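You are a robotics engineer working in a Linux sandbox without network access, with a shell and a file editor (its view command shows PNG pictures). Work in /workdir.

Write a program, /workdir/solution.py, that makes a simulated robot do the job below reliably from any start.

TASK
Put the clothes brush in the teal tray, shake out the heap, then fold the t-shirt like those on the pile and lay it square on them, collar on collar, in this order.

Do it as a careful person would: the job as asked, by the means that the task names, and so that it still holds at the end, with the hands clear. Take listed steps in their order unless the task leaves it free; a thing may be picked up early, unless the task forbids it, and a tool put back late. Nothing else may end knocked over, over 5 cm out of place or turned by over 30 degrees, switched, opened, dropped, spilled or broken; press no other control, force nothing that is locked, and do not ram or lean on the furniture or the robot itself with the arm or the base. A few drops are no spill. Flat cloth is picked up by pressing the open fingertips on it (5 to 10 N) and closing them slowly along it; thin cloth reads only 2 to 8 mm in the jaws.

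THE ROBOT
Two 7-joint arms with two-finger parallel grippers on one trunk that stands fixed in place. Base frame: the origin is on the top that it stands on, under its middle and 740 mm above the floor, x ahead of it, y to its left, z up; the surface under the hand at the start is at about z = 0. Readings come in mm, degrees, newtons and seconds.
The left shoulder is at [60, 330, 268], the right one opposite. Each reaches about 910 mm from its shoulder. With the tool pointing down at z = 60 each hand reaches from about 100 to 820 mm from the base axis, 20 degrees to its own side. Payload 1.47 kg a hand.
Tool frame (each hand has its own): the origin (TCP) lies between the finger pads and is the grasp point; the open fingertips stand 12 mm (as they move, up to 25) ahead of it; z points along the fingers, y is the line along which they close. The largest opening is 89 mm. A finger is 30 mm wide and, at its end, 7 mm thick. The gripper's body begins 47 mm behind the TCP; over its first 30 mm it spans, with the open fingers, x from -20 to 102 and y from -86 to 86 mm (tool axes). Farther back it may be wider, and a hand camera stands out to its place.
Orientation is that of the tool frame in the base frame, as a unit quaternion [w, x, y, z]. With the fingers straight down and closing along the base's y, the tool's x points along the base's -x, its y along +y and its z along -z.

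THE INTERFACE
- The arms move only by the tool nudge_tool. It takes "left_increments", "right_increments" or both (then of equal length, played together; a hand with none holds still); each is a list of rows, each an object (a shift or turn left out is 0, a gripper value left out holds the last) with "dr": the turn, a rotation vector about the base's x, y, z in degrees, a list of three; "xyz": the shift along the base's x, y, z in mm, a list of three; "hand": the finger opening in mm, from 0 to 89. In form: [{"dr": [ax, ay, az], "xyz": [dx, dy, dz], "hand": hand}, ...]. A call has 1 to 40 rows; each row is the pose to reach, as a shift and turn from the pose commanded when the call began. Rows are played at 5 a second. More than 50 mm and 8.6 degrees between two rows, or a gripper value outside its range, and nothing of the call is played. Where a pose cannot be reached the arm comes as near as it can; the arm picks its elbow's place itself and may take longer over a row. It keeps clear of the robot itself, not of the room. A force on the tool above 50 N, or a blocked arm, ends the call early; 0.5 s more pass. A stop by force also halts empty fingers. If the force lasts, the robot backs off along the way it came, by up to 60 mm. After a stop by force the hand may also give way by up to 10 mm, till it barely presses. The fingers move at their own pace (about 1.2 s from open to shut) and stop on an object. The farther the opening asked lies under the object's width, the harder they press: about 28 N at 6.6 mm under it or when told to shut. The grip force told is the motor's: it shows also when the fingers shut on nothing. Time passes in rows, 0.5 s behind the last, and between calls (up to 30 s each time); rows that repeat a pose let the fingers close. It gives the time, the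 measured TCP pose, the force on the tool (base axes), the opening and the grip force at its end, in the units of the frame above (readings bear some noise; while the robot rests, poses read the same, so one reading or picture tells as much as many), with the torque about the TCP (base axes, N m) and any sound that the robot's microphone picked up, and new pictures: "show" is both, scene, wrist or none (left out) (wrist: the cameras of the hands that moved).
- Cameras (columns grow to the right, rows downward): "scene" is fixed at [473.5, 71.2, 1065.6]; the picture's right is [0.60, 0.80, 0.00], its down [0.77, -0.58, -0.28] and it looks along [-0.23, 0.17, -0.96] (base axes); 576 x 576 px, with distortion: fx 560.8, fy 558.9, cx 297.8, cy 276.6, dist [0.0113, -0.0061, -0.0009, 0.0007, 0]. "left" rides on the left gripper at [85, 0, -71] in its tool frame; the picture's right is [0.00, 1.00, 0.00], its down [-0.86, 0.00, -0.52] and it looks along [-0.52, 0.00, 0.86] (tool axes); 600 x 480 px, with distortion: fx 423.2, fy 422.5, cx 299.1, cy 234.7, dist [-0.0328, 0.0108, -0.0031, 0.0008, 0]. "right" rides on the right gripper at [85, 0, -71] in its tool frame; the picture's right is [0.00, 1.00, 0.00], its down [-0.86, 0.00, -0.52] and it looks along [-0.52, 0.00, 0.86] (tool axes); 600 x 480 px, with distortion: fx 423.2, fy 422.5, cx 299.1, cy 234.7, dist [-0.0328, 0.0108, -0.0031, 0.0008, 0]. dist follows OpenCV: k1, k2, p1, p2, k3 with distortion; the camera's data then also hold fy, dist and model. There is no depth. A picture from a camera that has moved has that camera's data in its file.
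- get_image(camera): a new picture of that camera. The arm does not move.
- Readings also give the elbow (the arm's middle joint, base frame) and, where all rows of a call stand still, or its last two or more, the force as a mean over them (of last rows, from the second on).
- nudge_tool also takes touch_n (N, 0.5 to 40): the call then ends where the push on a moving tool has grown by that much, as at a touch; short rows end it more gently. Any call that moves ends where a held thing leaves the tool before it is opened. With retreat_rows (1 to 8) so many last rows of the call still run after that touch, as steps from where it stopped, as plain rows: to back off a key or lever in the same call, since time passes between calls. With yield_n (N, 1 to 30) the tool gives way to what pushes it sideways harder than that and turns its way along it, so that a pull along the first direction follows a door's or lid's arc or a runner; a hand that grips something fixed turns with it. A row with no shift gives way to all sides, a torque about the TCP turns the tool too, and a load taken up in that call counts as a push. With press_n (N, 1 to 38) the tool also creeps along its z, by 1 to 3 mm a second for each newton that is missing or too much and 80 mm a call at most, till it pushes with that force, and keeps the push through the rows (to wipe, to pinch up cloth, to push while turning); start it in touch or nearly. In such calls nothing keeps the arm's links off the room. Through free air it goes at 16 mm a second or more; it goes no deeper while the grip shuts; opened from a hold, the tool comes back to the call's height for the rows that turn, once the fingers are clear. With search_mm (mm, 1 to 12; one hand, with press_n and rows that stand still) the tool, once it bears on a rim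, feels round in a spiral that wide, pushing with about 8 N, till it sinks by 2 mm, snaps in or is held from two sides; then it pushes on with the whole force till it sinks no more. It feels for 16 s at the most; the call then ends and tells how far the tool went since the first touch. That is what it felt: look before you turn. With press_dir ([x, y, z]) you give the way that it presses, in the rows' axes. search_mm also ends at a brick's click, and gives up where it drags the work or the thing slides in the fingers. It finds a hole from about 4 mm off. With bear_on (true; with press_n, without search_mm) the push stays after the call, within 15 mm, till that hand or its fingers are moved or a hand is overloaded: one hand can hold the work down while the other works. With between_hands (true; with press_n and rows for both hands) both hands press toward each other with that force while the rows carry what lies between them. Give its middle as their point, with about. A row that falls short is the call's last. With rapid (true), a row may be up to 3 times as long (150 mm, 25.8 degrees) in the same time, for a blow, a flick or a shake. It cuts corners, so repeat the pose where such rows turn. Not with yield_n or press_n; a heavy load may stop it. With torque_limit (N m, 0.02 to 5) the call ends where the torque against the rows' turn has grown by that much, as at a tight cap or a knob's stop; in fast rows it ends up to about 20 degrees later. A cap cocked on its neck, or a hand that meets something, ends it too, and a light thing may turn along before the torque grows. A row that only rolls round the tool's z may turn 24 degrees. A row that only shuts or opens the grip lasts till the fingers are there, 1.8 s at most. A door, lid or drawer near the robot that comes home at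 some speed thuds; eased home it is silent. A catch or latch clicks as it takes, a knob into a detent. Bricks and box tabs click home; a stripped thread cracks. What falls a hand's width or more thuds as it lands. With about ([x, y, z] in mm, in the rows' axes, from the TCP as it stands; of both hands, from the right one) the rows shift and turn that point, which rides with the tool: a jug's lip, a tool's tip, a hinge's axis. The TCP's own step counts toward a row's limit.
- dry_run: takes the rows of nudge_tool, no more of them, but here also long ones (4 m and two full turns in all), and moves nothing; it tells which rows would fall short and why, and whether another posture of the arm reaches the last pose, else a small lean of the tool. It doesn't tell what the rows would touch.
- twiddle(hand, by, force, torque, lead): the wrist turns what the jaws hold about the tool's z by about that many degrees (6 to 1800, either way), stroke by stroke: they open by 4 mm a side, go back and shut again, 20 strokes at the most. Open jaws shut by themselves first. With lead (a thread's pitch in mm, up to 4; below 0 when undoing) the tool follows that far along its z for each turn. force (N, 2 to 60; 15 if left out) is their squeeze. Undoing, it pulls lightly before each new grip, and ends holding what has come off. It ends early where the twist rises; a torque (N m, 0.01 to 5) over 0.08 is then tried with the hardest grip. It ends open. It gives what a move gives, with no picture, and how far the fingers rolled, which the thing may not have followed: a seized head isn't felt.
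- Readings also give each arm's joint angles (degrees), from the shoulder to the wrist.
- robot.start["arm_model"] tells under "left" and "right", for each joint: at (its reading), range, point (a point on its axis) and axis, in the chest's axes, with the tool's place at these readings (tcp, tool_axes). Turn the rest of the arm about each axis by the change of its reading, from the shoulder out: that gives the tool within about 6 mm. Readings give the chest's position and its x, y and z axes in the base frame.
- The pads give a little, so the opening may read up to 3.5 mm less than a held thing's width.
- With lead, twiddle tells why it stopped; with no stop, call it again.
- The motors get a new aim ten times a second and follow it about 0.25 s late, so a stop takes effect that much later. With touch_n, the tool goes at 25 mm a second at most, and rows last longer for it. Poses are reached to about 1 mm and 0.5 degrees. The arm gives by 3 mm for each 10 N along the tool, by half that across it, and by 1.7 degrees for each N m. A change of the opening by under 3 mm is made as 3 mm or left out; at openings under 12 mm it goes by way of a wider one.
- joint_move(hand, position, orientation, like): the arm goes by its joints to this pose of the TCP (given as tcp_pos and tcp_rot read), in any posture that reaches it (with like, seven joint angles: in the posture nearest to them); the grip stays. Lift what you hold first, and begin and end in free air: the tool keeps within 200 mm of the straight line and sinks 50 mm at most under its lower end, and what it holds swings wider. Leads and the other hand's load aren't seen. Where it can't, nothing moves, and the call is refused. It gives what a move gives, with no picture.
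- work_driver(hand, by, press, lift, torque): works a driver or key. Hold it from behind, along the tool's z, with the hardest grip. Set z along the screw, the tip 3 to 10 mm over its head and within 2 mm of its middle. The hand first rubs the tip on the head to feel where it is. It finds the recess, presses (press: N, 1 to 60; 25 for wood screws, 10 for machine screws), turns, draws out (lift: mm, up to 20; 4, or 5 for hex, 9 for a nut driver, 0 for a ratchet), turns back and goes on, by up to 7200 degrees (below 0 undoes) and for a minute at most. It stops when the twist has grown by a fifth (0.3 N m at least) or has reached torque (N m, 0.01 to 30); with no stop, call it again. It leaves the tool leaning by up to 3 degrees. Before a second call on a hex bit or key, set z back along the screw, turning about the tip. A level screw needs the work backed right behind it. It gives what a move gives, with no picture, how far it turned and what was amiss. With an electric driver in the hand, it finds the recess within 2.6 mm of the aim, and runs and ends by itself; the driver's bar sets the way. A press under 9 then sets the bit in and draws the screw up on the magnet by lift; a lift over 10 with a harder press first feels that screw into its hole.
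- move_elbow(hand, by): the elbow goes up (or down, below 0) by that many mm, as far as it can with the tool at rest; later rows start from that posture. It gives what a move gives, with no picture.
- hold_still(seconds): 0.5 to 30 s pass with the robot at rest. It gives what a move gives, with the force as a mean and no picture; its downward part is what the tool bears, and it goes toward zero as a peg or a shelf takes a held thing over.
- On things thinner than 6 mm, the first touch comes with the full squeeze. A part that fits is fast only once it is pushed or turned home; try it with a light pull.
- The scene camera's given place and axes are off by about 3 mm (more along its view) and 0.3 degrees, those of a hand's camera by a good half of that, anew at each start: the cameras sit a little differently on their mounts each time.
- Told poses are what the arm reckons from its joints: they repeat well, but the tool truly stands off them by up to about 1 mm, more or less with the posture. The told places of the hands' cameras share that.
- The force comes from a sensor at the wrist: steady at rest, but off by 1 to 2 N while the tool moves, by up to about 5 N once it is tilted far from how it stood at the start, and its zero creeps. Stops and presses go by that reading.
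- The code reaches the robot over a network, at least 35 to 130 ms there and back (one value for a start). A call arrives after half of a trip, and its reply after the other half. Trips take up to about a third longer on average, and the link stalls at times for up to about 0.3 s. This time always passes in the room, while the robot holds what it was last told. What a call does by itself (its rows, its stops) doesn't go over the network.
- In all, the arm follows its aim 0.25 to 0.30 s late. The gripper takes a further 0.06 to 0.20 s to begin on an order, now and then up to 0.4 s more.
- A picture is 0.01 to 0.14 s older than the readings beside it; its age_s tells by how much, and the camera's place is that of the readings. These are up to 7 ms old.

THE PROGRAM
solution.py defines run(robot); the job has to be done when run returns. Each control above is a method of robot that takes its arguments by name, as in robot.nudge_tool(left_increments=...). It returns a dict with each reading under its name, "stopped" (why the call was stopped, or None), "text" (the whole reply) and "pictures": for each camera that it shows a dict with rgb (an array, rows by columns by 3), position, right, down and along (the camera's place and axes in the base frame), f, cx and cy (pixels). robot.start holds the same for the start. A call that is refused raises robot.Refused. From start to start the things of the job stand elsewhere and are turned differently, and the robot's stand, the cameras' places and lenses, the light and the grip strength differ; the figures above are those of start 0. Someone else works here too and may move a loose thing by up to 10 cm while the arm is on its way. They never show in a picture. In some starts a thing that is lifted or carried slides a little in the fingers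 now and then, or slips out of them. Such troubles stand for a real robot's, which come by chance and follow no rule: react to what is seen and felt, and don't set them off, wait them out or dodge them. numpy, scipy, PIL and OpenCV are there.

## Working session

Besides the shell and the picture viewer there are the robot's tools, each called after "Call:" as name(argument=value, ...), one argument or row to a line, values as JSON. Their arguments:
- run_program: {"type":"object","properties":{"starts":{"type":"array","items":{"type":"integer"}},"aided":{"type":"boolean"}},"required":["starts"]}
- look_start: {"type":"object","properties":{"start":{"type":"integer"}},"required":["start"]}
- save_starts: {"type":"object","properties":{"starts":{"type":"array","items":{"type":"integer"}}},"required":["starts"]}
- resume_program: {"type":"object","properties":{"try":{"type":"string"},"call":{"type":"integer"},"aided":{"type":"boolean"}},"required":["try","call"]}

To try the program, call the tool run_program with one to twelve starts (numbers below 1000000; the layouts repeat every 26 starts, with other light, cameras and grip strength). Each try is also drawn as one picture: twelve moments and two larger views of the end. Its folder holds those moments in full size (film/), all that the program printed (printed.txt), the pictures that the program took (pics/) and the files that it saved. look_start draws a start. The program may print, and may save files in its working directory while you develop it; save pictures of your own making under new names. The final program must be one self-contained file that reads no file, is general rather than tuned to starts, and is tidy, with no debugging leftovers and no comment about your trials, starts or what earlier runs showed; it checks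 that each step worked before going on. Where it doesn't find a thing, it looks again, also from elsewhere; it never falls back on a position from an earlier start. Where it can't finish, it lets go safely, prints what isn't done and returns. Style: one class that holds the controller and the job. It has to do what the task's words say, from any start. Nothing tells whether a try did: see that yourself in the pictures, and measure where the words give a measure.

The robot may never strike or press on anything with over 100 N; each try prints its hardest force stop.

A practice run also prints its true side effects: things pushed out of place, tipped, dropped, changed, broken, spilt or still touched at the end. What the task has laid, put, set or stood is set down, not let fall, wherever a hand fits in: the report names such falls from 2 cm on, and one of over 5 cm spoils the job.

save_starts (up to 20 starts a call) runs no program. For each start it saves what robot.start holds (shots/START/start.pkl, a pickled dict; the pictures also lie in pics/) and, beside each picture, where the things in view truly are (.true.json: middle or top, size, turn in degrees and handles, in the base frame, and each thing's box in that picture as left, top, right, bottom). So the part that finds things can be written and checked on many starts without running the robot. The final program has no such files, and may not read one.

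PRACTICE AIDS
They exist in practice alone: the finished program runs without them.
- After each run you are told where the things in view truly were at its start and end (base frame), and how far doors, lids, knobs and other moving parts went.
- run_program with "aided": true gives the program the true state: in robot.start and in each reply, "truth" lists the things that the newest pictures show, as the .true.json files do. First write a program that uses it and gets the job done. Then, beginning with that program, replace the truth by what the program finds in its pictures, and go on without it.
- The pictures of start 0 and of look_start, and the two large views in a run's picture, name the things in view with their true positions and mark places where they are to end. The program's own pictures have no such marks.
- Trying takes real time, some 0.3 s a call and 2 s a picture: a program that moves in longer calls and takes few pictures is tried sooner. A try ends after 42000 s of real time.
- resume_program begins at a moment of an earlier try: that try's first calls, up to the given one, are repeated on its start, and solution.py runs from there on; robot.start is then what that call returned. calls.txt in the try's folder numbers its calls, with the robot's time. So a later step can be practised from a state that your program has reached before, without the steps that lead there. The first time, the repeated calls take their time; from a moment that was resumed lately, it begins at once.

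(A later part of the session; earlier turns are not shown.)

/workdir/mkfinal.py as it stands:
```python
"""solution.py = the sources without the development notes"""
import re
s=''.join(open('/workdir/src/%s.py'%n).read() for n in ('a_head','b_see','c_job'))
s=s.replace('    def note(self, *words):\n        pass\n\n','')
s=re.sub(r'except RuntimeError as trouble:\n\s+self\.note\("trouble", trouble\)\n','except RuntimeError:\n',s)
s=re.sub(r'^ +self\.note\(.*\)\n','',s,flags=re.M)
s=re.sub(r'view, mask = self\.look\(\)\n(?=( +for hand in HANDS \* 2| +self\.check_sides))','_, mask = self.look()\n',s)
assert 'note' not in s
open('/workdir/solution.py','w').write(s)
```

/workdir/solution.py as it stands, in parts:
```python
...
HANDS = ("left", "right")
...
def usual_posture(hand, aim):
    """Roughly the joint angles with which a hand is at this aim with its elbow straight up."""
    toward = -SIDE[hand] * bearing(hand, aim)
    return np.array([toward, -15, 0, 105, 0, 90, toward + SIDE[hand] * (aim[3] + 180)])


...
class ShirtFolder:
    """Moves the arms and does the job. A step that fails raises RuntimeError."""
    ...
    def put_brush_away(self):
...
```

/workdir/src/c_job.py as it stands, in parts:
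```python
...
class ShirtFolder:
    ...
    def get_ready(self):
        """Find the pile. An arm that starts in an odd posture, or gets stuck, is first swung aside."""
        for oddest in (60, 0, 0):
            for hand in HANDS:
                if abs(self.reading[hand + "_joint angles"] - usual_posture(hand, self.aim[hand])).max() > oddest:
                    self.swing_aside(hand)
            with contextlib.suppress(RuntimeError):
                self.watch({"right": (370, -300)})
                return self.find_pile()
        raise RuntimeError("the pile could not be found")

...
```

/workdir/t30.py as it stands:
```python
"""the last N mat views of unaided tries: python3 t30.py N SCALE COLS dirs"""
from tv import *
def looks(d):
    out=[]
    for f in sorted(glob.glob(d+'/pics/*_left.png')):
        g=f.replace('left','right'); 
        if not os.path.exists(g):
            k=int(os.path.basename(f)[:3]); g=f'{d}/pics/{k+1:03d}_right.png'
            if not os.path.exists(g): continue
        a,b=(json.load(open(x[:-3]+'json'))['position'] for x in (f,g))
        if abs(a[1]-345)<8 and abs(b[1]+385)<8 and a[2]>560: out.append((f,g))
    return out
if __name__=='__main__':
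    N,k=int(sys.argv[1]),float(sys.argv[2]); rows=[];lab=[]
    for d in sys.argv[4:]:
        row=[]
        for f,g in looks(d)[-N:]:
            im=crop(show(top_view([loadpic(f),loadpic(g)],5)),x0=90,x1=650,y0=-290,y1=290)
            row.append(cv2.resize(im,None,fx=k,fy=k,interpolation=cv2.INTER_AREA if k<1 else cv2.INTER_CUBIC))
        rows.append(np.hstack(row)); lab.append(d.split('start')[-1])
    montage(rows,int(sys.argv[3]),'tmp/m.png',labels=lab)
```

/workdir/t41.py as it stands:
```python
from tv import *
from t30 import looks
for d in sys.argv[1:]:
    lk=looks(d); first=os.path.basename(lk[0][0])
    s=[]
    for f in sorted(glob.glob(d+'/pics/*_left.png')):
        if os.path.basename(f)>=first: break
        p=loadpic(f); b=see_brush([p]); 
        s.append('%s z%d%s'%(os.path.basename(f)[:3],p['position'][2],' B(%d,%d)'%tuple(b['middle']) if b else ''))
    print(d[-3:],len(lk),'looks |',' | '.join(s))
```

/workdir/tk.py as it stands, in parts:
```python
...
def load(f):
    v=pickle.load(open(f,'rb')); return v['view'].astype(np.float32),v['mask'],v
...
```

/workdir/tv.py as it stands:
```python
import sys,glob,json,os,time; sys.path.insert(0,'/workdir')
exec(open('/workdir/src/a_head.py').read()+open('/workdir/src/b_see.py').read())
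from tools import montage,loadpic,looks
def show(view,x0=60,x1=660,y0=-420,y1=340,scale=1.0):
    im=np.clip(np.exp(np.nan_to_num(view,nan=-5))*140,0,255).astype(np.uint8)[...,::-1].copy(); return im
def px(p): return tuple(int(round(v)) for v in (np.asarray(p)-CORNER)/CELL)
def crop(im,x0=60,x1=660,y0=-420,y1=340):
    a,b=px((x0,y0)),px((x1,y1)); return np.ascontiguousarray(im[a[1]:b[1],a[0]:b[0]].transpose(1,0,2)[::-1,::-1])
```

Call:
save_starts(
  starts=[228,254,280,306,189,215,241,191,217,243,192,218,244,181,207,233,259,285,311,332],
)

```text
shots/228: start.pkl, pics/000_scene.true.json, pics/000_right.true.json, pics/000_left.true.json
shots/254: start.pkl, pics/000_scene.true.json, pics/000_right.true.json, pics/000_left.true.json
shots/280: start.pkl, pics/000_scene.true.json, pics/000_right.true.json, pics/000_left.true.json
shots/306: start.pkl, pics/000_scene.true.json, pics/000_right.true.json, pics/000_left.true.json
shots/189: start.pkl, pics/000_scene.true.json, pics/000_right.true.json, pics/000_left.true.json
shots/215: start.pkl, pics/000_scene.true.json, pics/000_right.true.json, pics/000_left.true.json
shots/241: start.pkl, pics/000_scene.true.json, pics/000_right.true.json, pics/000_left.true.json
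shots/191: start.pkl, pics/000_scene.true.json, pics/000_right.true.json, pics/000_left.true.json
shots/217: start.pkl, pics/000_scene.true.json, pics/000_right.true.json, pics/000_left.true.json
shots/243: start.pkl, pics/000_scene.true.json, pics/000_right.true.json, pics/000_left.true.json
shots/192: start.pkl, pics/000_scene.true.json, pics/000_right.true.json, pics/000_left.true.json
shots/218: start.pkl, pics/000_scene.true.json, pics/000_right.true.json, pics/000_left.true.json
shots/244: start.pkl, pics/000_scene.true.json, pics/000_right.true.json, pics/000_left.true.json
shots/181: start.pkl, pics/000_scene.true.json, pics/000_right.true.json, pics/000_left.true.json
shots/207: start.pkl, pics/000_scene.true.json, pics/000_right.true.json, pics/000_left.true.json
shots/233: start.pkl, pics/000_scene.true.json, pics/000_right.true.json, pics/000_left.true.json
shots/259: start.pkl, pics/000_scene.true.json, pics/000_right.true.json, pics/000_left.true.json
shots/285: start.pkl, pics/000_scene.true.json, pics/000_right.true.json, pics/000_left.true.json
shots/311: start.pkl, pics/000_scene.true.json, pics/000_right.true.json, pics/000_left.true.json
shots/332: start.pkl, pics/000_scene.true.json, pics/000_right.true.json, pics/000_left.true.json
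```

```bash
cd /workdir; python3 - <<'E'
import pickle,glob,json,numpy as np,types
import solution as S
np.set_printoptions(precision=0,suppress=True,linewidth=200)
for d in sorted(glob.glob('shots/*'),key=lambda d:int(d.split('/')[1])):
    s=pickle.load(open(d+'/start.pkl','rb'))
    n=int(d.split('/')[1])
    j=S.ShirtFolder(types.SimpleNamespace(start=s))
    o=[abs(s[h+"_joint angles"]-S.usual_posture(h,j.aim[h])).max() for h in S.HANDS]
    if n>25 or max(o)>40: print(n,n%26,np.array(s['left_tcp_pos']),np.array(s['left_joint angles']),np.array(s['right_tcp_pos']),np.round(o),[round(j.aim[h][3]) for h in S.HANDS])
E
cat >> solution.py <<'E'


def run(robot):
    j = ShirtFolder(robot)
    j.put_brush_away()
    print("brush", round(j.reading["t"]), [np.round(j.reading[h + "_joint angles"]).tolist() for h in HANDS])
    raise KeyError("deliberate end of a brush-only experiment")
E
python3 -c "import solution"
```

```text
1 1 [418. 486. 318.] [-69. -23.  38. 119.  14.  79. 144.] [386.  64. 334.] [46. 22.] [0, 0]
15 15 [384. 441. 344.] [-61. -32.  31. 122.  16.  86. 145.] [390.  34. 351.] [42. 18.] [0, 0]
21 21 [416. 432. 372.] [-58. -25.  32. 113.  13.  88. 151.] [389.  48. 338.] [42. 19.] [0, 0]
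23 23 [423. 482. 295.] [-68. -22.  38. 123.  14.  75. 145.] [317.  48. 375.] [45. 12.] [0, 0]
25 25 [387. 404. 294.] [-55. -35.  33. 132.  18.  79. 149.] [389.  43. 321.] [42. 19.] [0, 0]
50 24 [394. 457. 372.] [-62. -28.  30. 115.  14.  89. 145.] [387.  56. 321.] [41. 20.] [0, 0]
181 25 [390. 512. 366.] [-64. -23.  27. 114.  10.  86. 141.] [390.  36. 310.] [35. 18.] [0, 0]
189 7 [378. 517. 338.] [-36. -21.   4. 120.   2.  81. 148.] [462.  28. 287.] [15. 27.] [0, 0]
191 9 [374. 409. 309.] [-38. -32.  18. 132.  10.  80. 156.] [462.  21. 282.] [26. 26.] [0, 0]
192 10 [402. 403. 285.] [-33. -26.  18. 132.   8.  74. 160.] [463.  -0. 349.] [27. 24.] [0, 0]
202 20 [324. 331. 361.] [  53.  -52.  -30.  128.  -23.   99. -150.] [390.  34. 287.] [330.  17.] [0, 0]
207 25 [454. 485. 305.] [-76. -17.  48. 116.  13.  76. 147.] [458.  66. 272.] [54. 32.] [0, 0]
215 7 [417. 472. 311.] [-43. -20.  18. 122.   6.  77. 153.] [464.  -2. 364.] [21. 24.] [0, 0]
217 9 [403. 498. 332.] [-59. -22.  27. 119.  10.  81. 145.] [462.  30. 338.] [33. 28.] [0, 0]
218 10 [361. 530. 338.] [-57. -24.  18. 121.   8.  82. 139.] [463.   0. 307.] [23. 23.] [0, 0]
228 20 [376. 519. 298.] [-50. -23.  16. 126.   6.  75. 143.] [462. -15. 271.] [22. 22.] [0, 0]
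233 25 [420. 506. 280.] [-37. -15.  10. 124.   3.  71. 152.] [386.  67. 331.] [19. 22.] [0, 0]
241 7 [370. 454. 341.] [-50. -30.  21. 124.  10.  84. 147.] [463.  -4. 282.] [28. 23.] [0, 0]
243 9 [332. 322. 367.] [  58.  -51.  -31.  126.  -24.   99. -147.] [462. -16. 332.] [56. 21.] [-360, 0]
244 10 [370. 527. 379.] [-41. -21.   6. 113.   2.  88. 145.] [463.   5. 277.] [ 8. 24.] [0, 0]
254 20 [381. 515. 327.] [-35. -21.   4. 122.   2.  80. 148.] [388.  53. 283.] [17. 20.] [0, 0]
259 25 [288. 409. 287.] [-58. -55.  25. 145.  20.  88. 136.] [508.  -1. 305.] [40. 31.] [0, 0]
280 20 [436. 470. 288.] [-68. -20.  41. 122.  14.  74. 147.] [462.  29. 297.] [47. 27.] [0, 0]
285 25 [415. 488. 278.] [-68. -22.  38. 126.  14.  73. 143.] [389.  49. 359.] [44. 20.] [0, 0]
306 20 [345. 465. 375.] [-38. -31.   9. 121.   5.  90. 149.] [391.  21. 376.] [16. 17.] [0, 0]
311 25 [340. 474. 378.] [-51. -32.  16. 120.   9.  91. 143.] [463.  -7. 372.] [24. 24.] [0, 0]
332 20 [200. 706. 372.] [-88. -15.  16. 108.   4.  86. 107.] [389.  50. 348.] [19. 20.] [0, 0]
```

Call:
run_program(
  starts=[202],
  aided=true,
)

```text
start 202: the program crashed; ended at 33 s after 16 calls; force stops 0; side effects: none; picture: runs/035_start202/film.png
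truly, at the start (base frame, mm): clothes brush middle [439.0, 250.0, 15.0], turned 82.0 degrees; teal tray top [480.0, 647.0, 4.0], turned 79.0 degrees; orange t-shirt middle [429.0, -3.0, 38.0], its own corners (two of the hem, then the upper outer ends) [[453.0, -59.0, 4.0], [410.0, -17.0, 2.0], [443.0, 117.0, 1.0], [499.0, -8.0, 1.0]], the middle of its top edge [432.0, 22.0, 68.0], 16% lying open; folded orange t-shirt middle [352.0, 444.0, 40.0], turned 96.0 degrees; folded orange t-shirt middle [351.0, 437.0, 19.0], turned 93.0 degrees; shirt board middle [354.0, 444.0, 5.0], turned 95.0 degrees
truly, at the end (base frame, mm): clothes brush middle [480.0, 649.0, 19.0], turned 79.0 degrees; teal tray top [480.0, 647.0, 4.0], turned 79.0 degrees; orange t-shirt middle [429.0, -3.0, 38.0], its own corners (two of the hem, then the upper outer ends) [[453.0, -59.0, 4.0], [410.0, -17.0, 2.0], [443.0, 117.0, 1.0], [499.0, -8.0, 1.0]], the middle of its top edge [432.0, 22.0, 68.0], 16% lying open
brush 33 [[-18.0, 12.0, -35.0, 62.0, 8.0, 107.0, 39.0], [-4.0, -21.0, 6.0, 88.0, 3.0, 112.0, 93.0]]
Traceback (most recent call last):
  File "solution.py", line 1164, in run
    raise KeyError("deliberate end of a brush-only experiment")
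KeyError: 'deliberate end of a brush-only experiment'
```

```bash
cd /workdir; python3 mkfinal.py; md5sum solution.py; ls runs | tail -2; cat runs/$(ls runs | tail -1)/calls.txt; nproc
```

```text
8990e6021918680c842a1323411f2386  solution.py
032_start202
035_start202
1 5.2 s joint_move
2 7.8 s nudge_tool
3 10.2 s nudge_tool
4 11.8 s nudge_tool
5 13.6 s nudge_tool
6 15.7 s nudge_tool
7 18.2 s nudge_tool
8 19.4 s nudge_tool
9 21.2 s nudge_tool
10 22.8 s nudge_tool
11 24.0 s nudge_tool
12 25.8 s nudge_tool
13 27.7 s nudge_tool
14 29.5 s nudge_tool
15 30.9 s nudge_tool
16 33.3 s nudge_tool
2
```

```bash
cd /workdir; sed -i 's/for oddest in (60, 0, 0):/for oddest in (50, 0, 0):/' src/c_job.py; python3 mkfinal.py; cp src/{a_head,b_see,c_job}.py src_v12/; cp solution.py src_v12/final.py; grep -n "oddest" solution.py; tail -4 solution.py; python3 -c "import solution"; python3 -m pyflakes solution.py 2>/dev/null; md5sum solution.py
```

```text
661:        for oddest in (50, 0, 0):
663:                if abs(self.reading[hand + "_joint angles"] - usual_posture(hand, self.aim[hand])).max() > oddest:


def run(robot):
    ShirtFolder(robot).run()
529ef77660e23dbee4f5f6c0ff200f19  solution.py
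```

Call:
run_program(
  starts=[243],
)

```text
start 243: the program ran to its end; ended at 364 s after 171 calls; force stops 0; side effects: none; picture: runs/036_start243/film.png
truly, at the start (base frame, mm): clothes brush middle [504.0, 257.0, 15.0], turned 64.0 degrees; teal tray top [421.0, 638.0, 4.0], turned 88.0 degrees; orange t-shirt middle [429.0, -3.0, 38.0], its own corners (two of the hem, then the upper outer ends) [[453.0, -59.0, 4.0], [410.0, -17.0, 2.0], [443.0, 117.0, 1.0], [499.0, -8.0, 1.0]], the middle of its top edge [432.0, 22.0, 68.0], 16% lying open; folded orange t-shirt middle [372.0, 447.0, 40.0], turned 94.0 degrees; folded orange t-shirt middle [371.0, 441.0, 19.0], turned 92.0 degrees; shirt board middle [374.0, 446.0, 5.0], turned 93.0 degrees
truly, at the end (base frame, mm): clothes brush middle [422.0, 637.0, 19.0], turned 88.0 degrees; teal tray top [421.0, 638.0, 4.0], turned 88.0 degrees; orange t-shirt middle [385.0, 448.0, 63.0], its own corners (two of the hem, then the upper outer ends) [[299.0, 395.0, 62.0], [280.0, 515.0, 54.0], [335.0, 426.0, 79.0], [346.0, 472.0, 63.0]], the middle of its top edge [267.0, 447.0, 52.0], 28% lying open; folded orange t-shirt middle [372.0, 447.0, 40.0], turned 94.0 degrees
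```

```bash
cd /workdir; md5sum solution.py runs/036_start243/solution.py; cat runs/036_start243/printed.txt; python3 t39.py 1 3 runs/036_start243; python3 t17.py 1 runs/036_start243; python3 t41.py runs/036_start243; ls -lt tmp | head -5; cat t17.py
```

```text
529ef77660e23dbee4f5f6c0ff200f19  solution.py
529ef77660e23dbee4f5f6c0ff200f19  runs/036_start243/solution.py
243 true box 242x228 size 231x214 edges [15.  2.  1. -0.] out [ 9.  2.  4. 10.] print [64. -3.] turn -4 crease 0.0
243 11 looks | 000 z437 B(502,255) | 005 z543 B(501,258) | 007 z545 B(501,260) | 008 z544 B(503,256) | 009 z244 B(503,256) | 016 z324 | 021 z544 B(422,635)
total 35152
-rw-r--r-- 1 agent agent  152856 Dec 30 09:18 m.png
-rw-r--r-- 1 agent agent 1427084 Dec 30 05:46 a.png
-rw-r--r-- 1 agent agent 1072770 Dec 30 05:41 close.png
-rw-r--r-- 1 agent agent 1731879 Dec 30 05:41 side.png
"""slanted last look of the right camera at the stack"""
from tv import *
ims=[];lab=[]
for d in sys.argv[2:]:
    fs=[f for f in sorted(glob.glob(d+'/pics/*_right.png')) if abs(json.load(open(f[:-3]+'json'))['position'][2]-445)<8 and abs(json.load(open(f[:-3]+'json'))['position'][1]+185)<8]
    if not fs: continue
    p=loadpic(fs[-1]); pile=see_pile([loadpic(d+'/pics/'+sorted(f for f in os.listdir(d+'/pics') if f.endswith('left.png'))[1])])
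    u,v=project(p,np.r_[pile['middle'],50]); u,v=int(u),int(v)
    im=p['rgb'][max(v-65,0):v+65,max(u-100,0):u+100][::-1,::-1,::-1]
    ims.append(cv2.resize(np.clip(im*1.3,0,255).astype(np.uint8),None,fx=2.6,fy=2.6,interpolation=cv2.INTER_CUBIC)); lab.append(d[5:].replace('start',''))
montage(ims,int(sys.argv[1]),'tmp/m.png',labels=lab)
```

View /workdir/runs/036_start243/film.png

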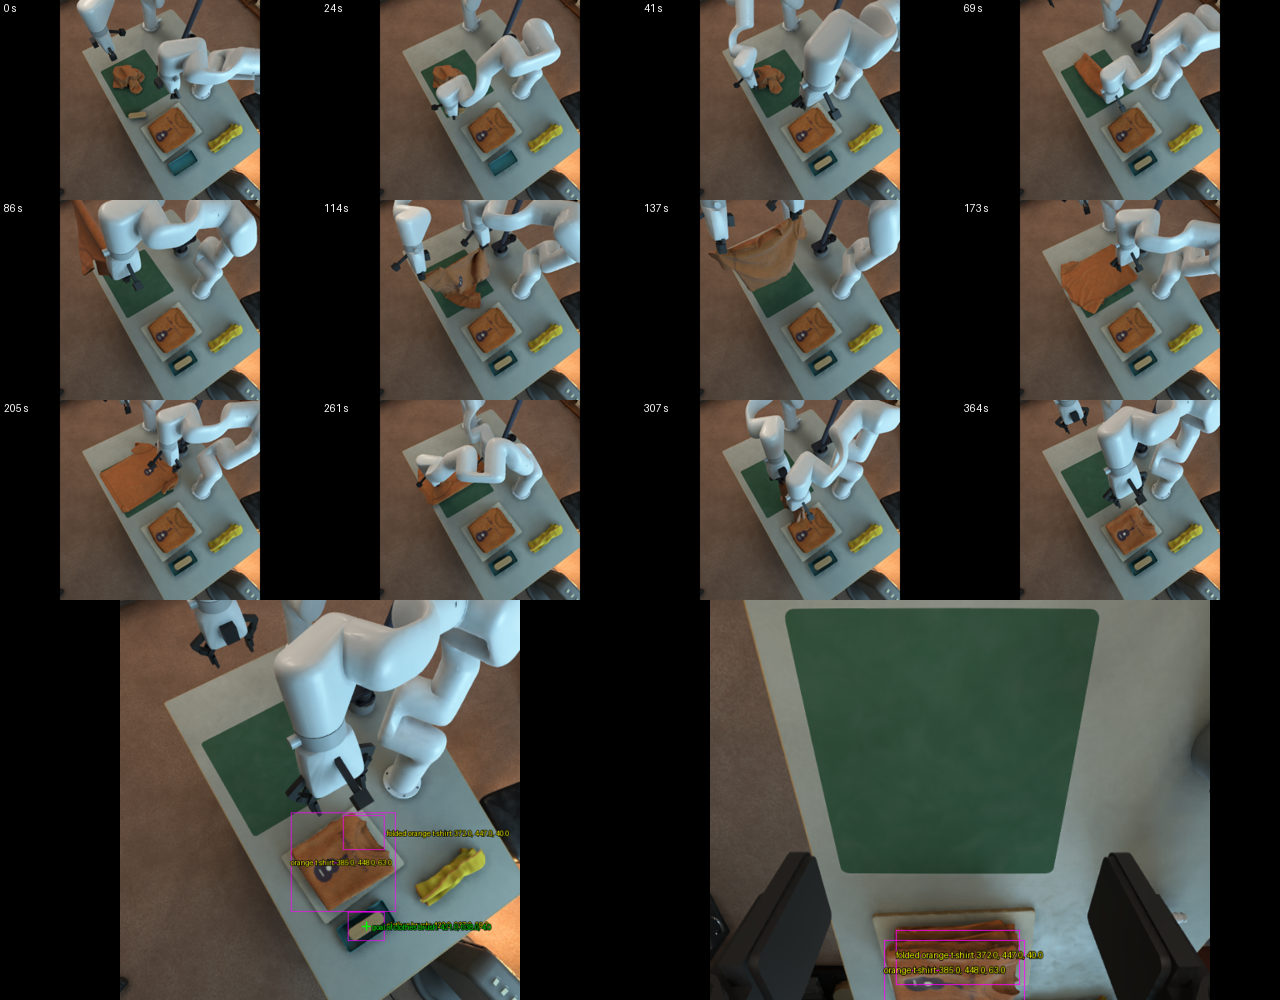

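```bash
cd /workdir; python3 t17.py 1 runs/036_start243; cp tmp/m.png tmp/s243.png; python3 t39.py 1 4 runs/036_start243; python3 - <<'E'
import cv2,numpy as np
a,b=cv2.imread('/workdir/tmp/m.png'),cv2.imread('/workdir/tmp/s243.png')
h=max(a.shape[0],b.shape[0])
pad=lambda i:np.pad(i,((0,h-i.shape[0]),(0,0),(0,0)))
cv2.imwrite('/workdir/tmp/a.png',np.hstack([pad(a),pad(b)]))
E
grep -n -E "open\(|pickle|truth|KeyError|imwrite|note" solution.py; md5sum solution.py
```

```text
243 true box 242x228 size 231x214 edges [15.  2.  1. -0.] out [ 9.  2.  4. 10.] print [64. -3.] turn -4 crease 0.0
462:def lies_open(view, mask, frame, patience):
925:            if self.shaken and not face_up and lies_open(view, mask, frame, max(1, 0.6 + count / 10)):
529ef77660e23dbee4f5f6c0ff200f19  solution.py
```

View /workdir/tmp/a.png

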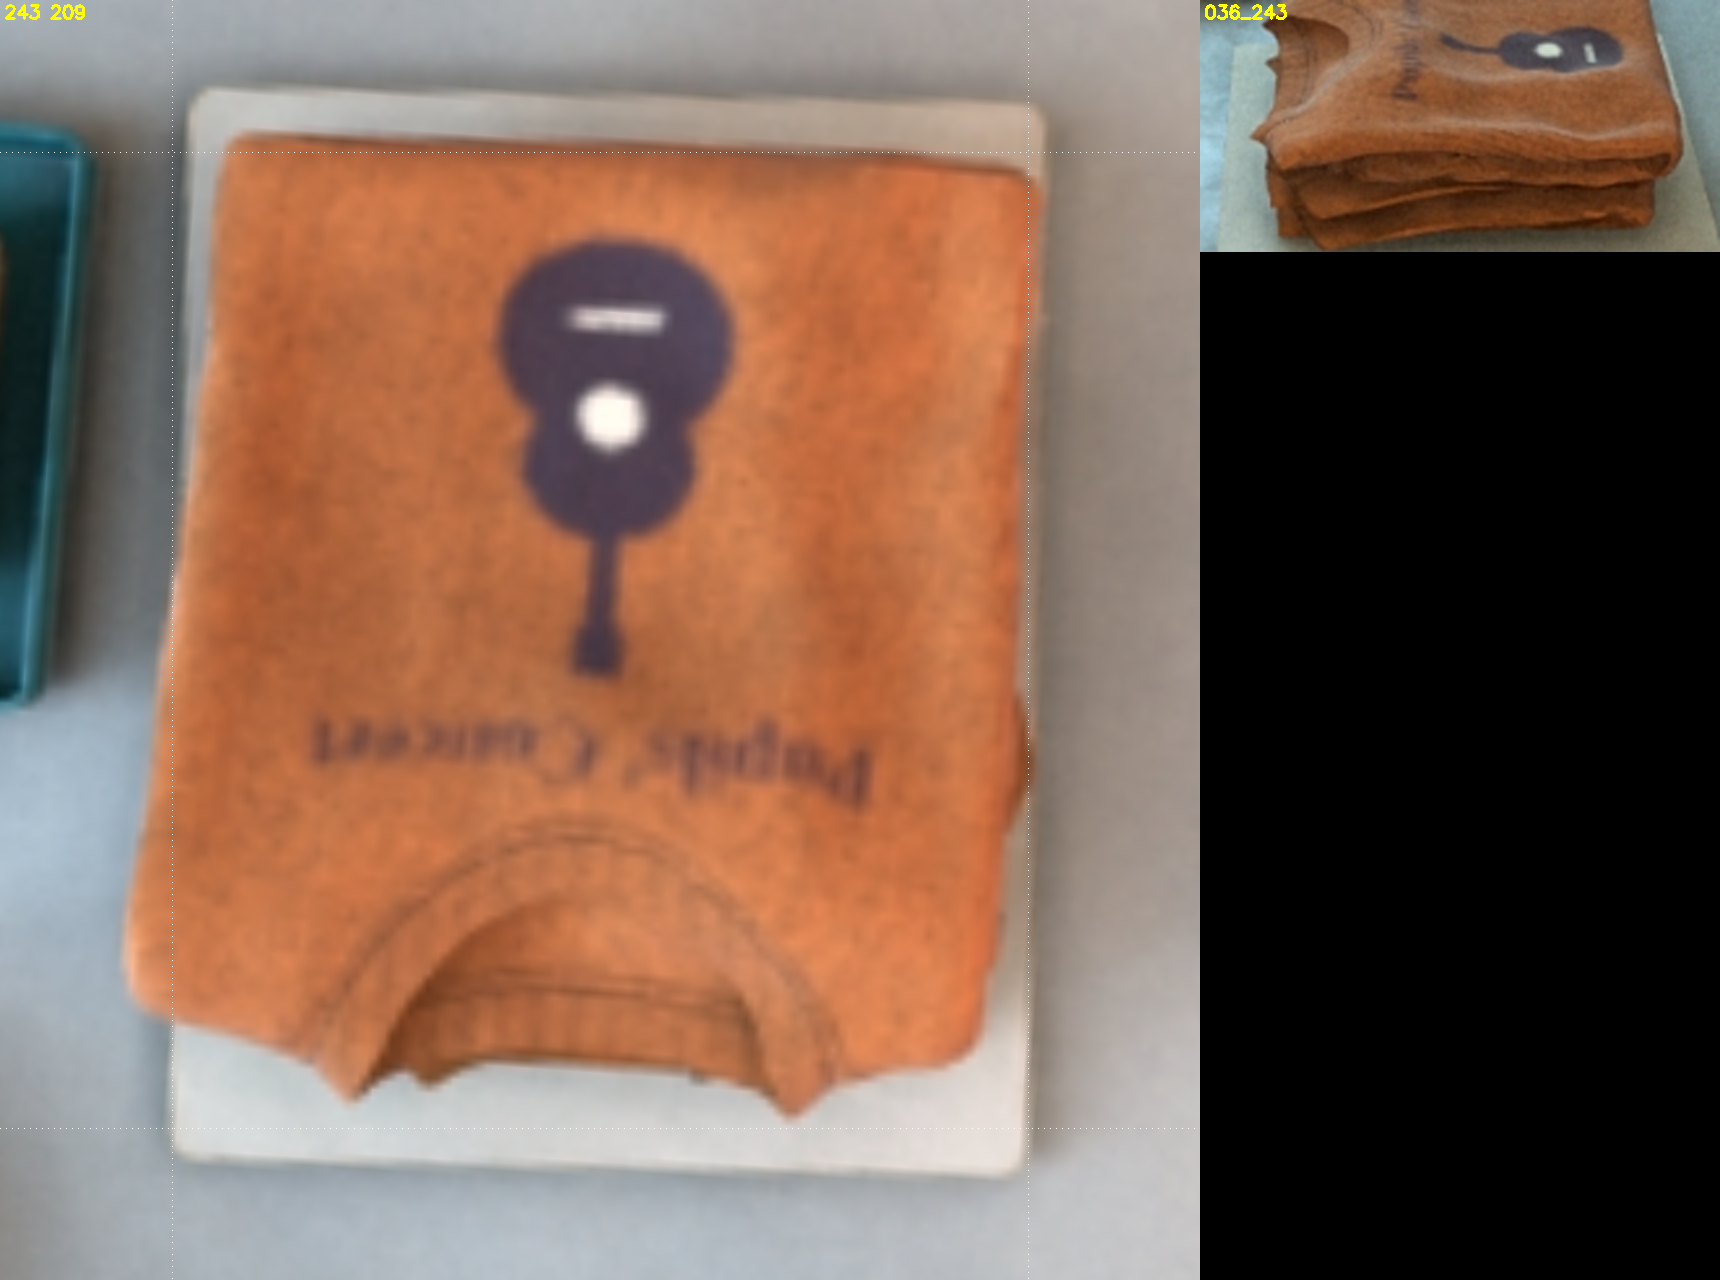

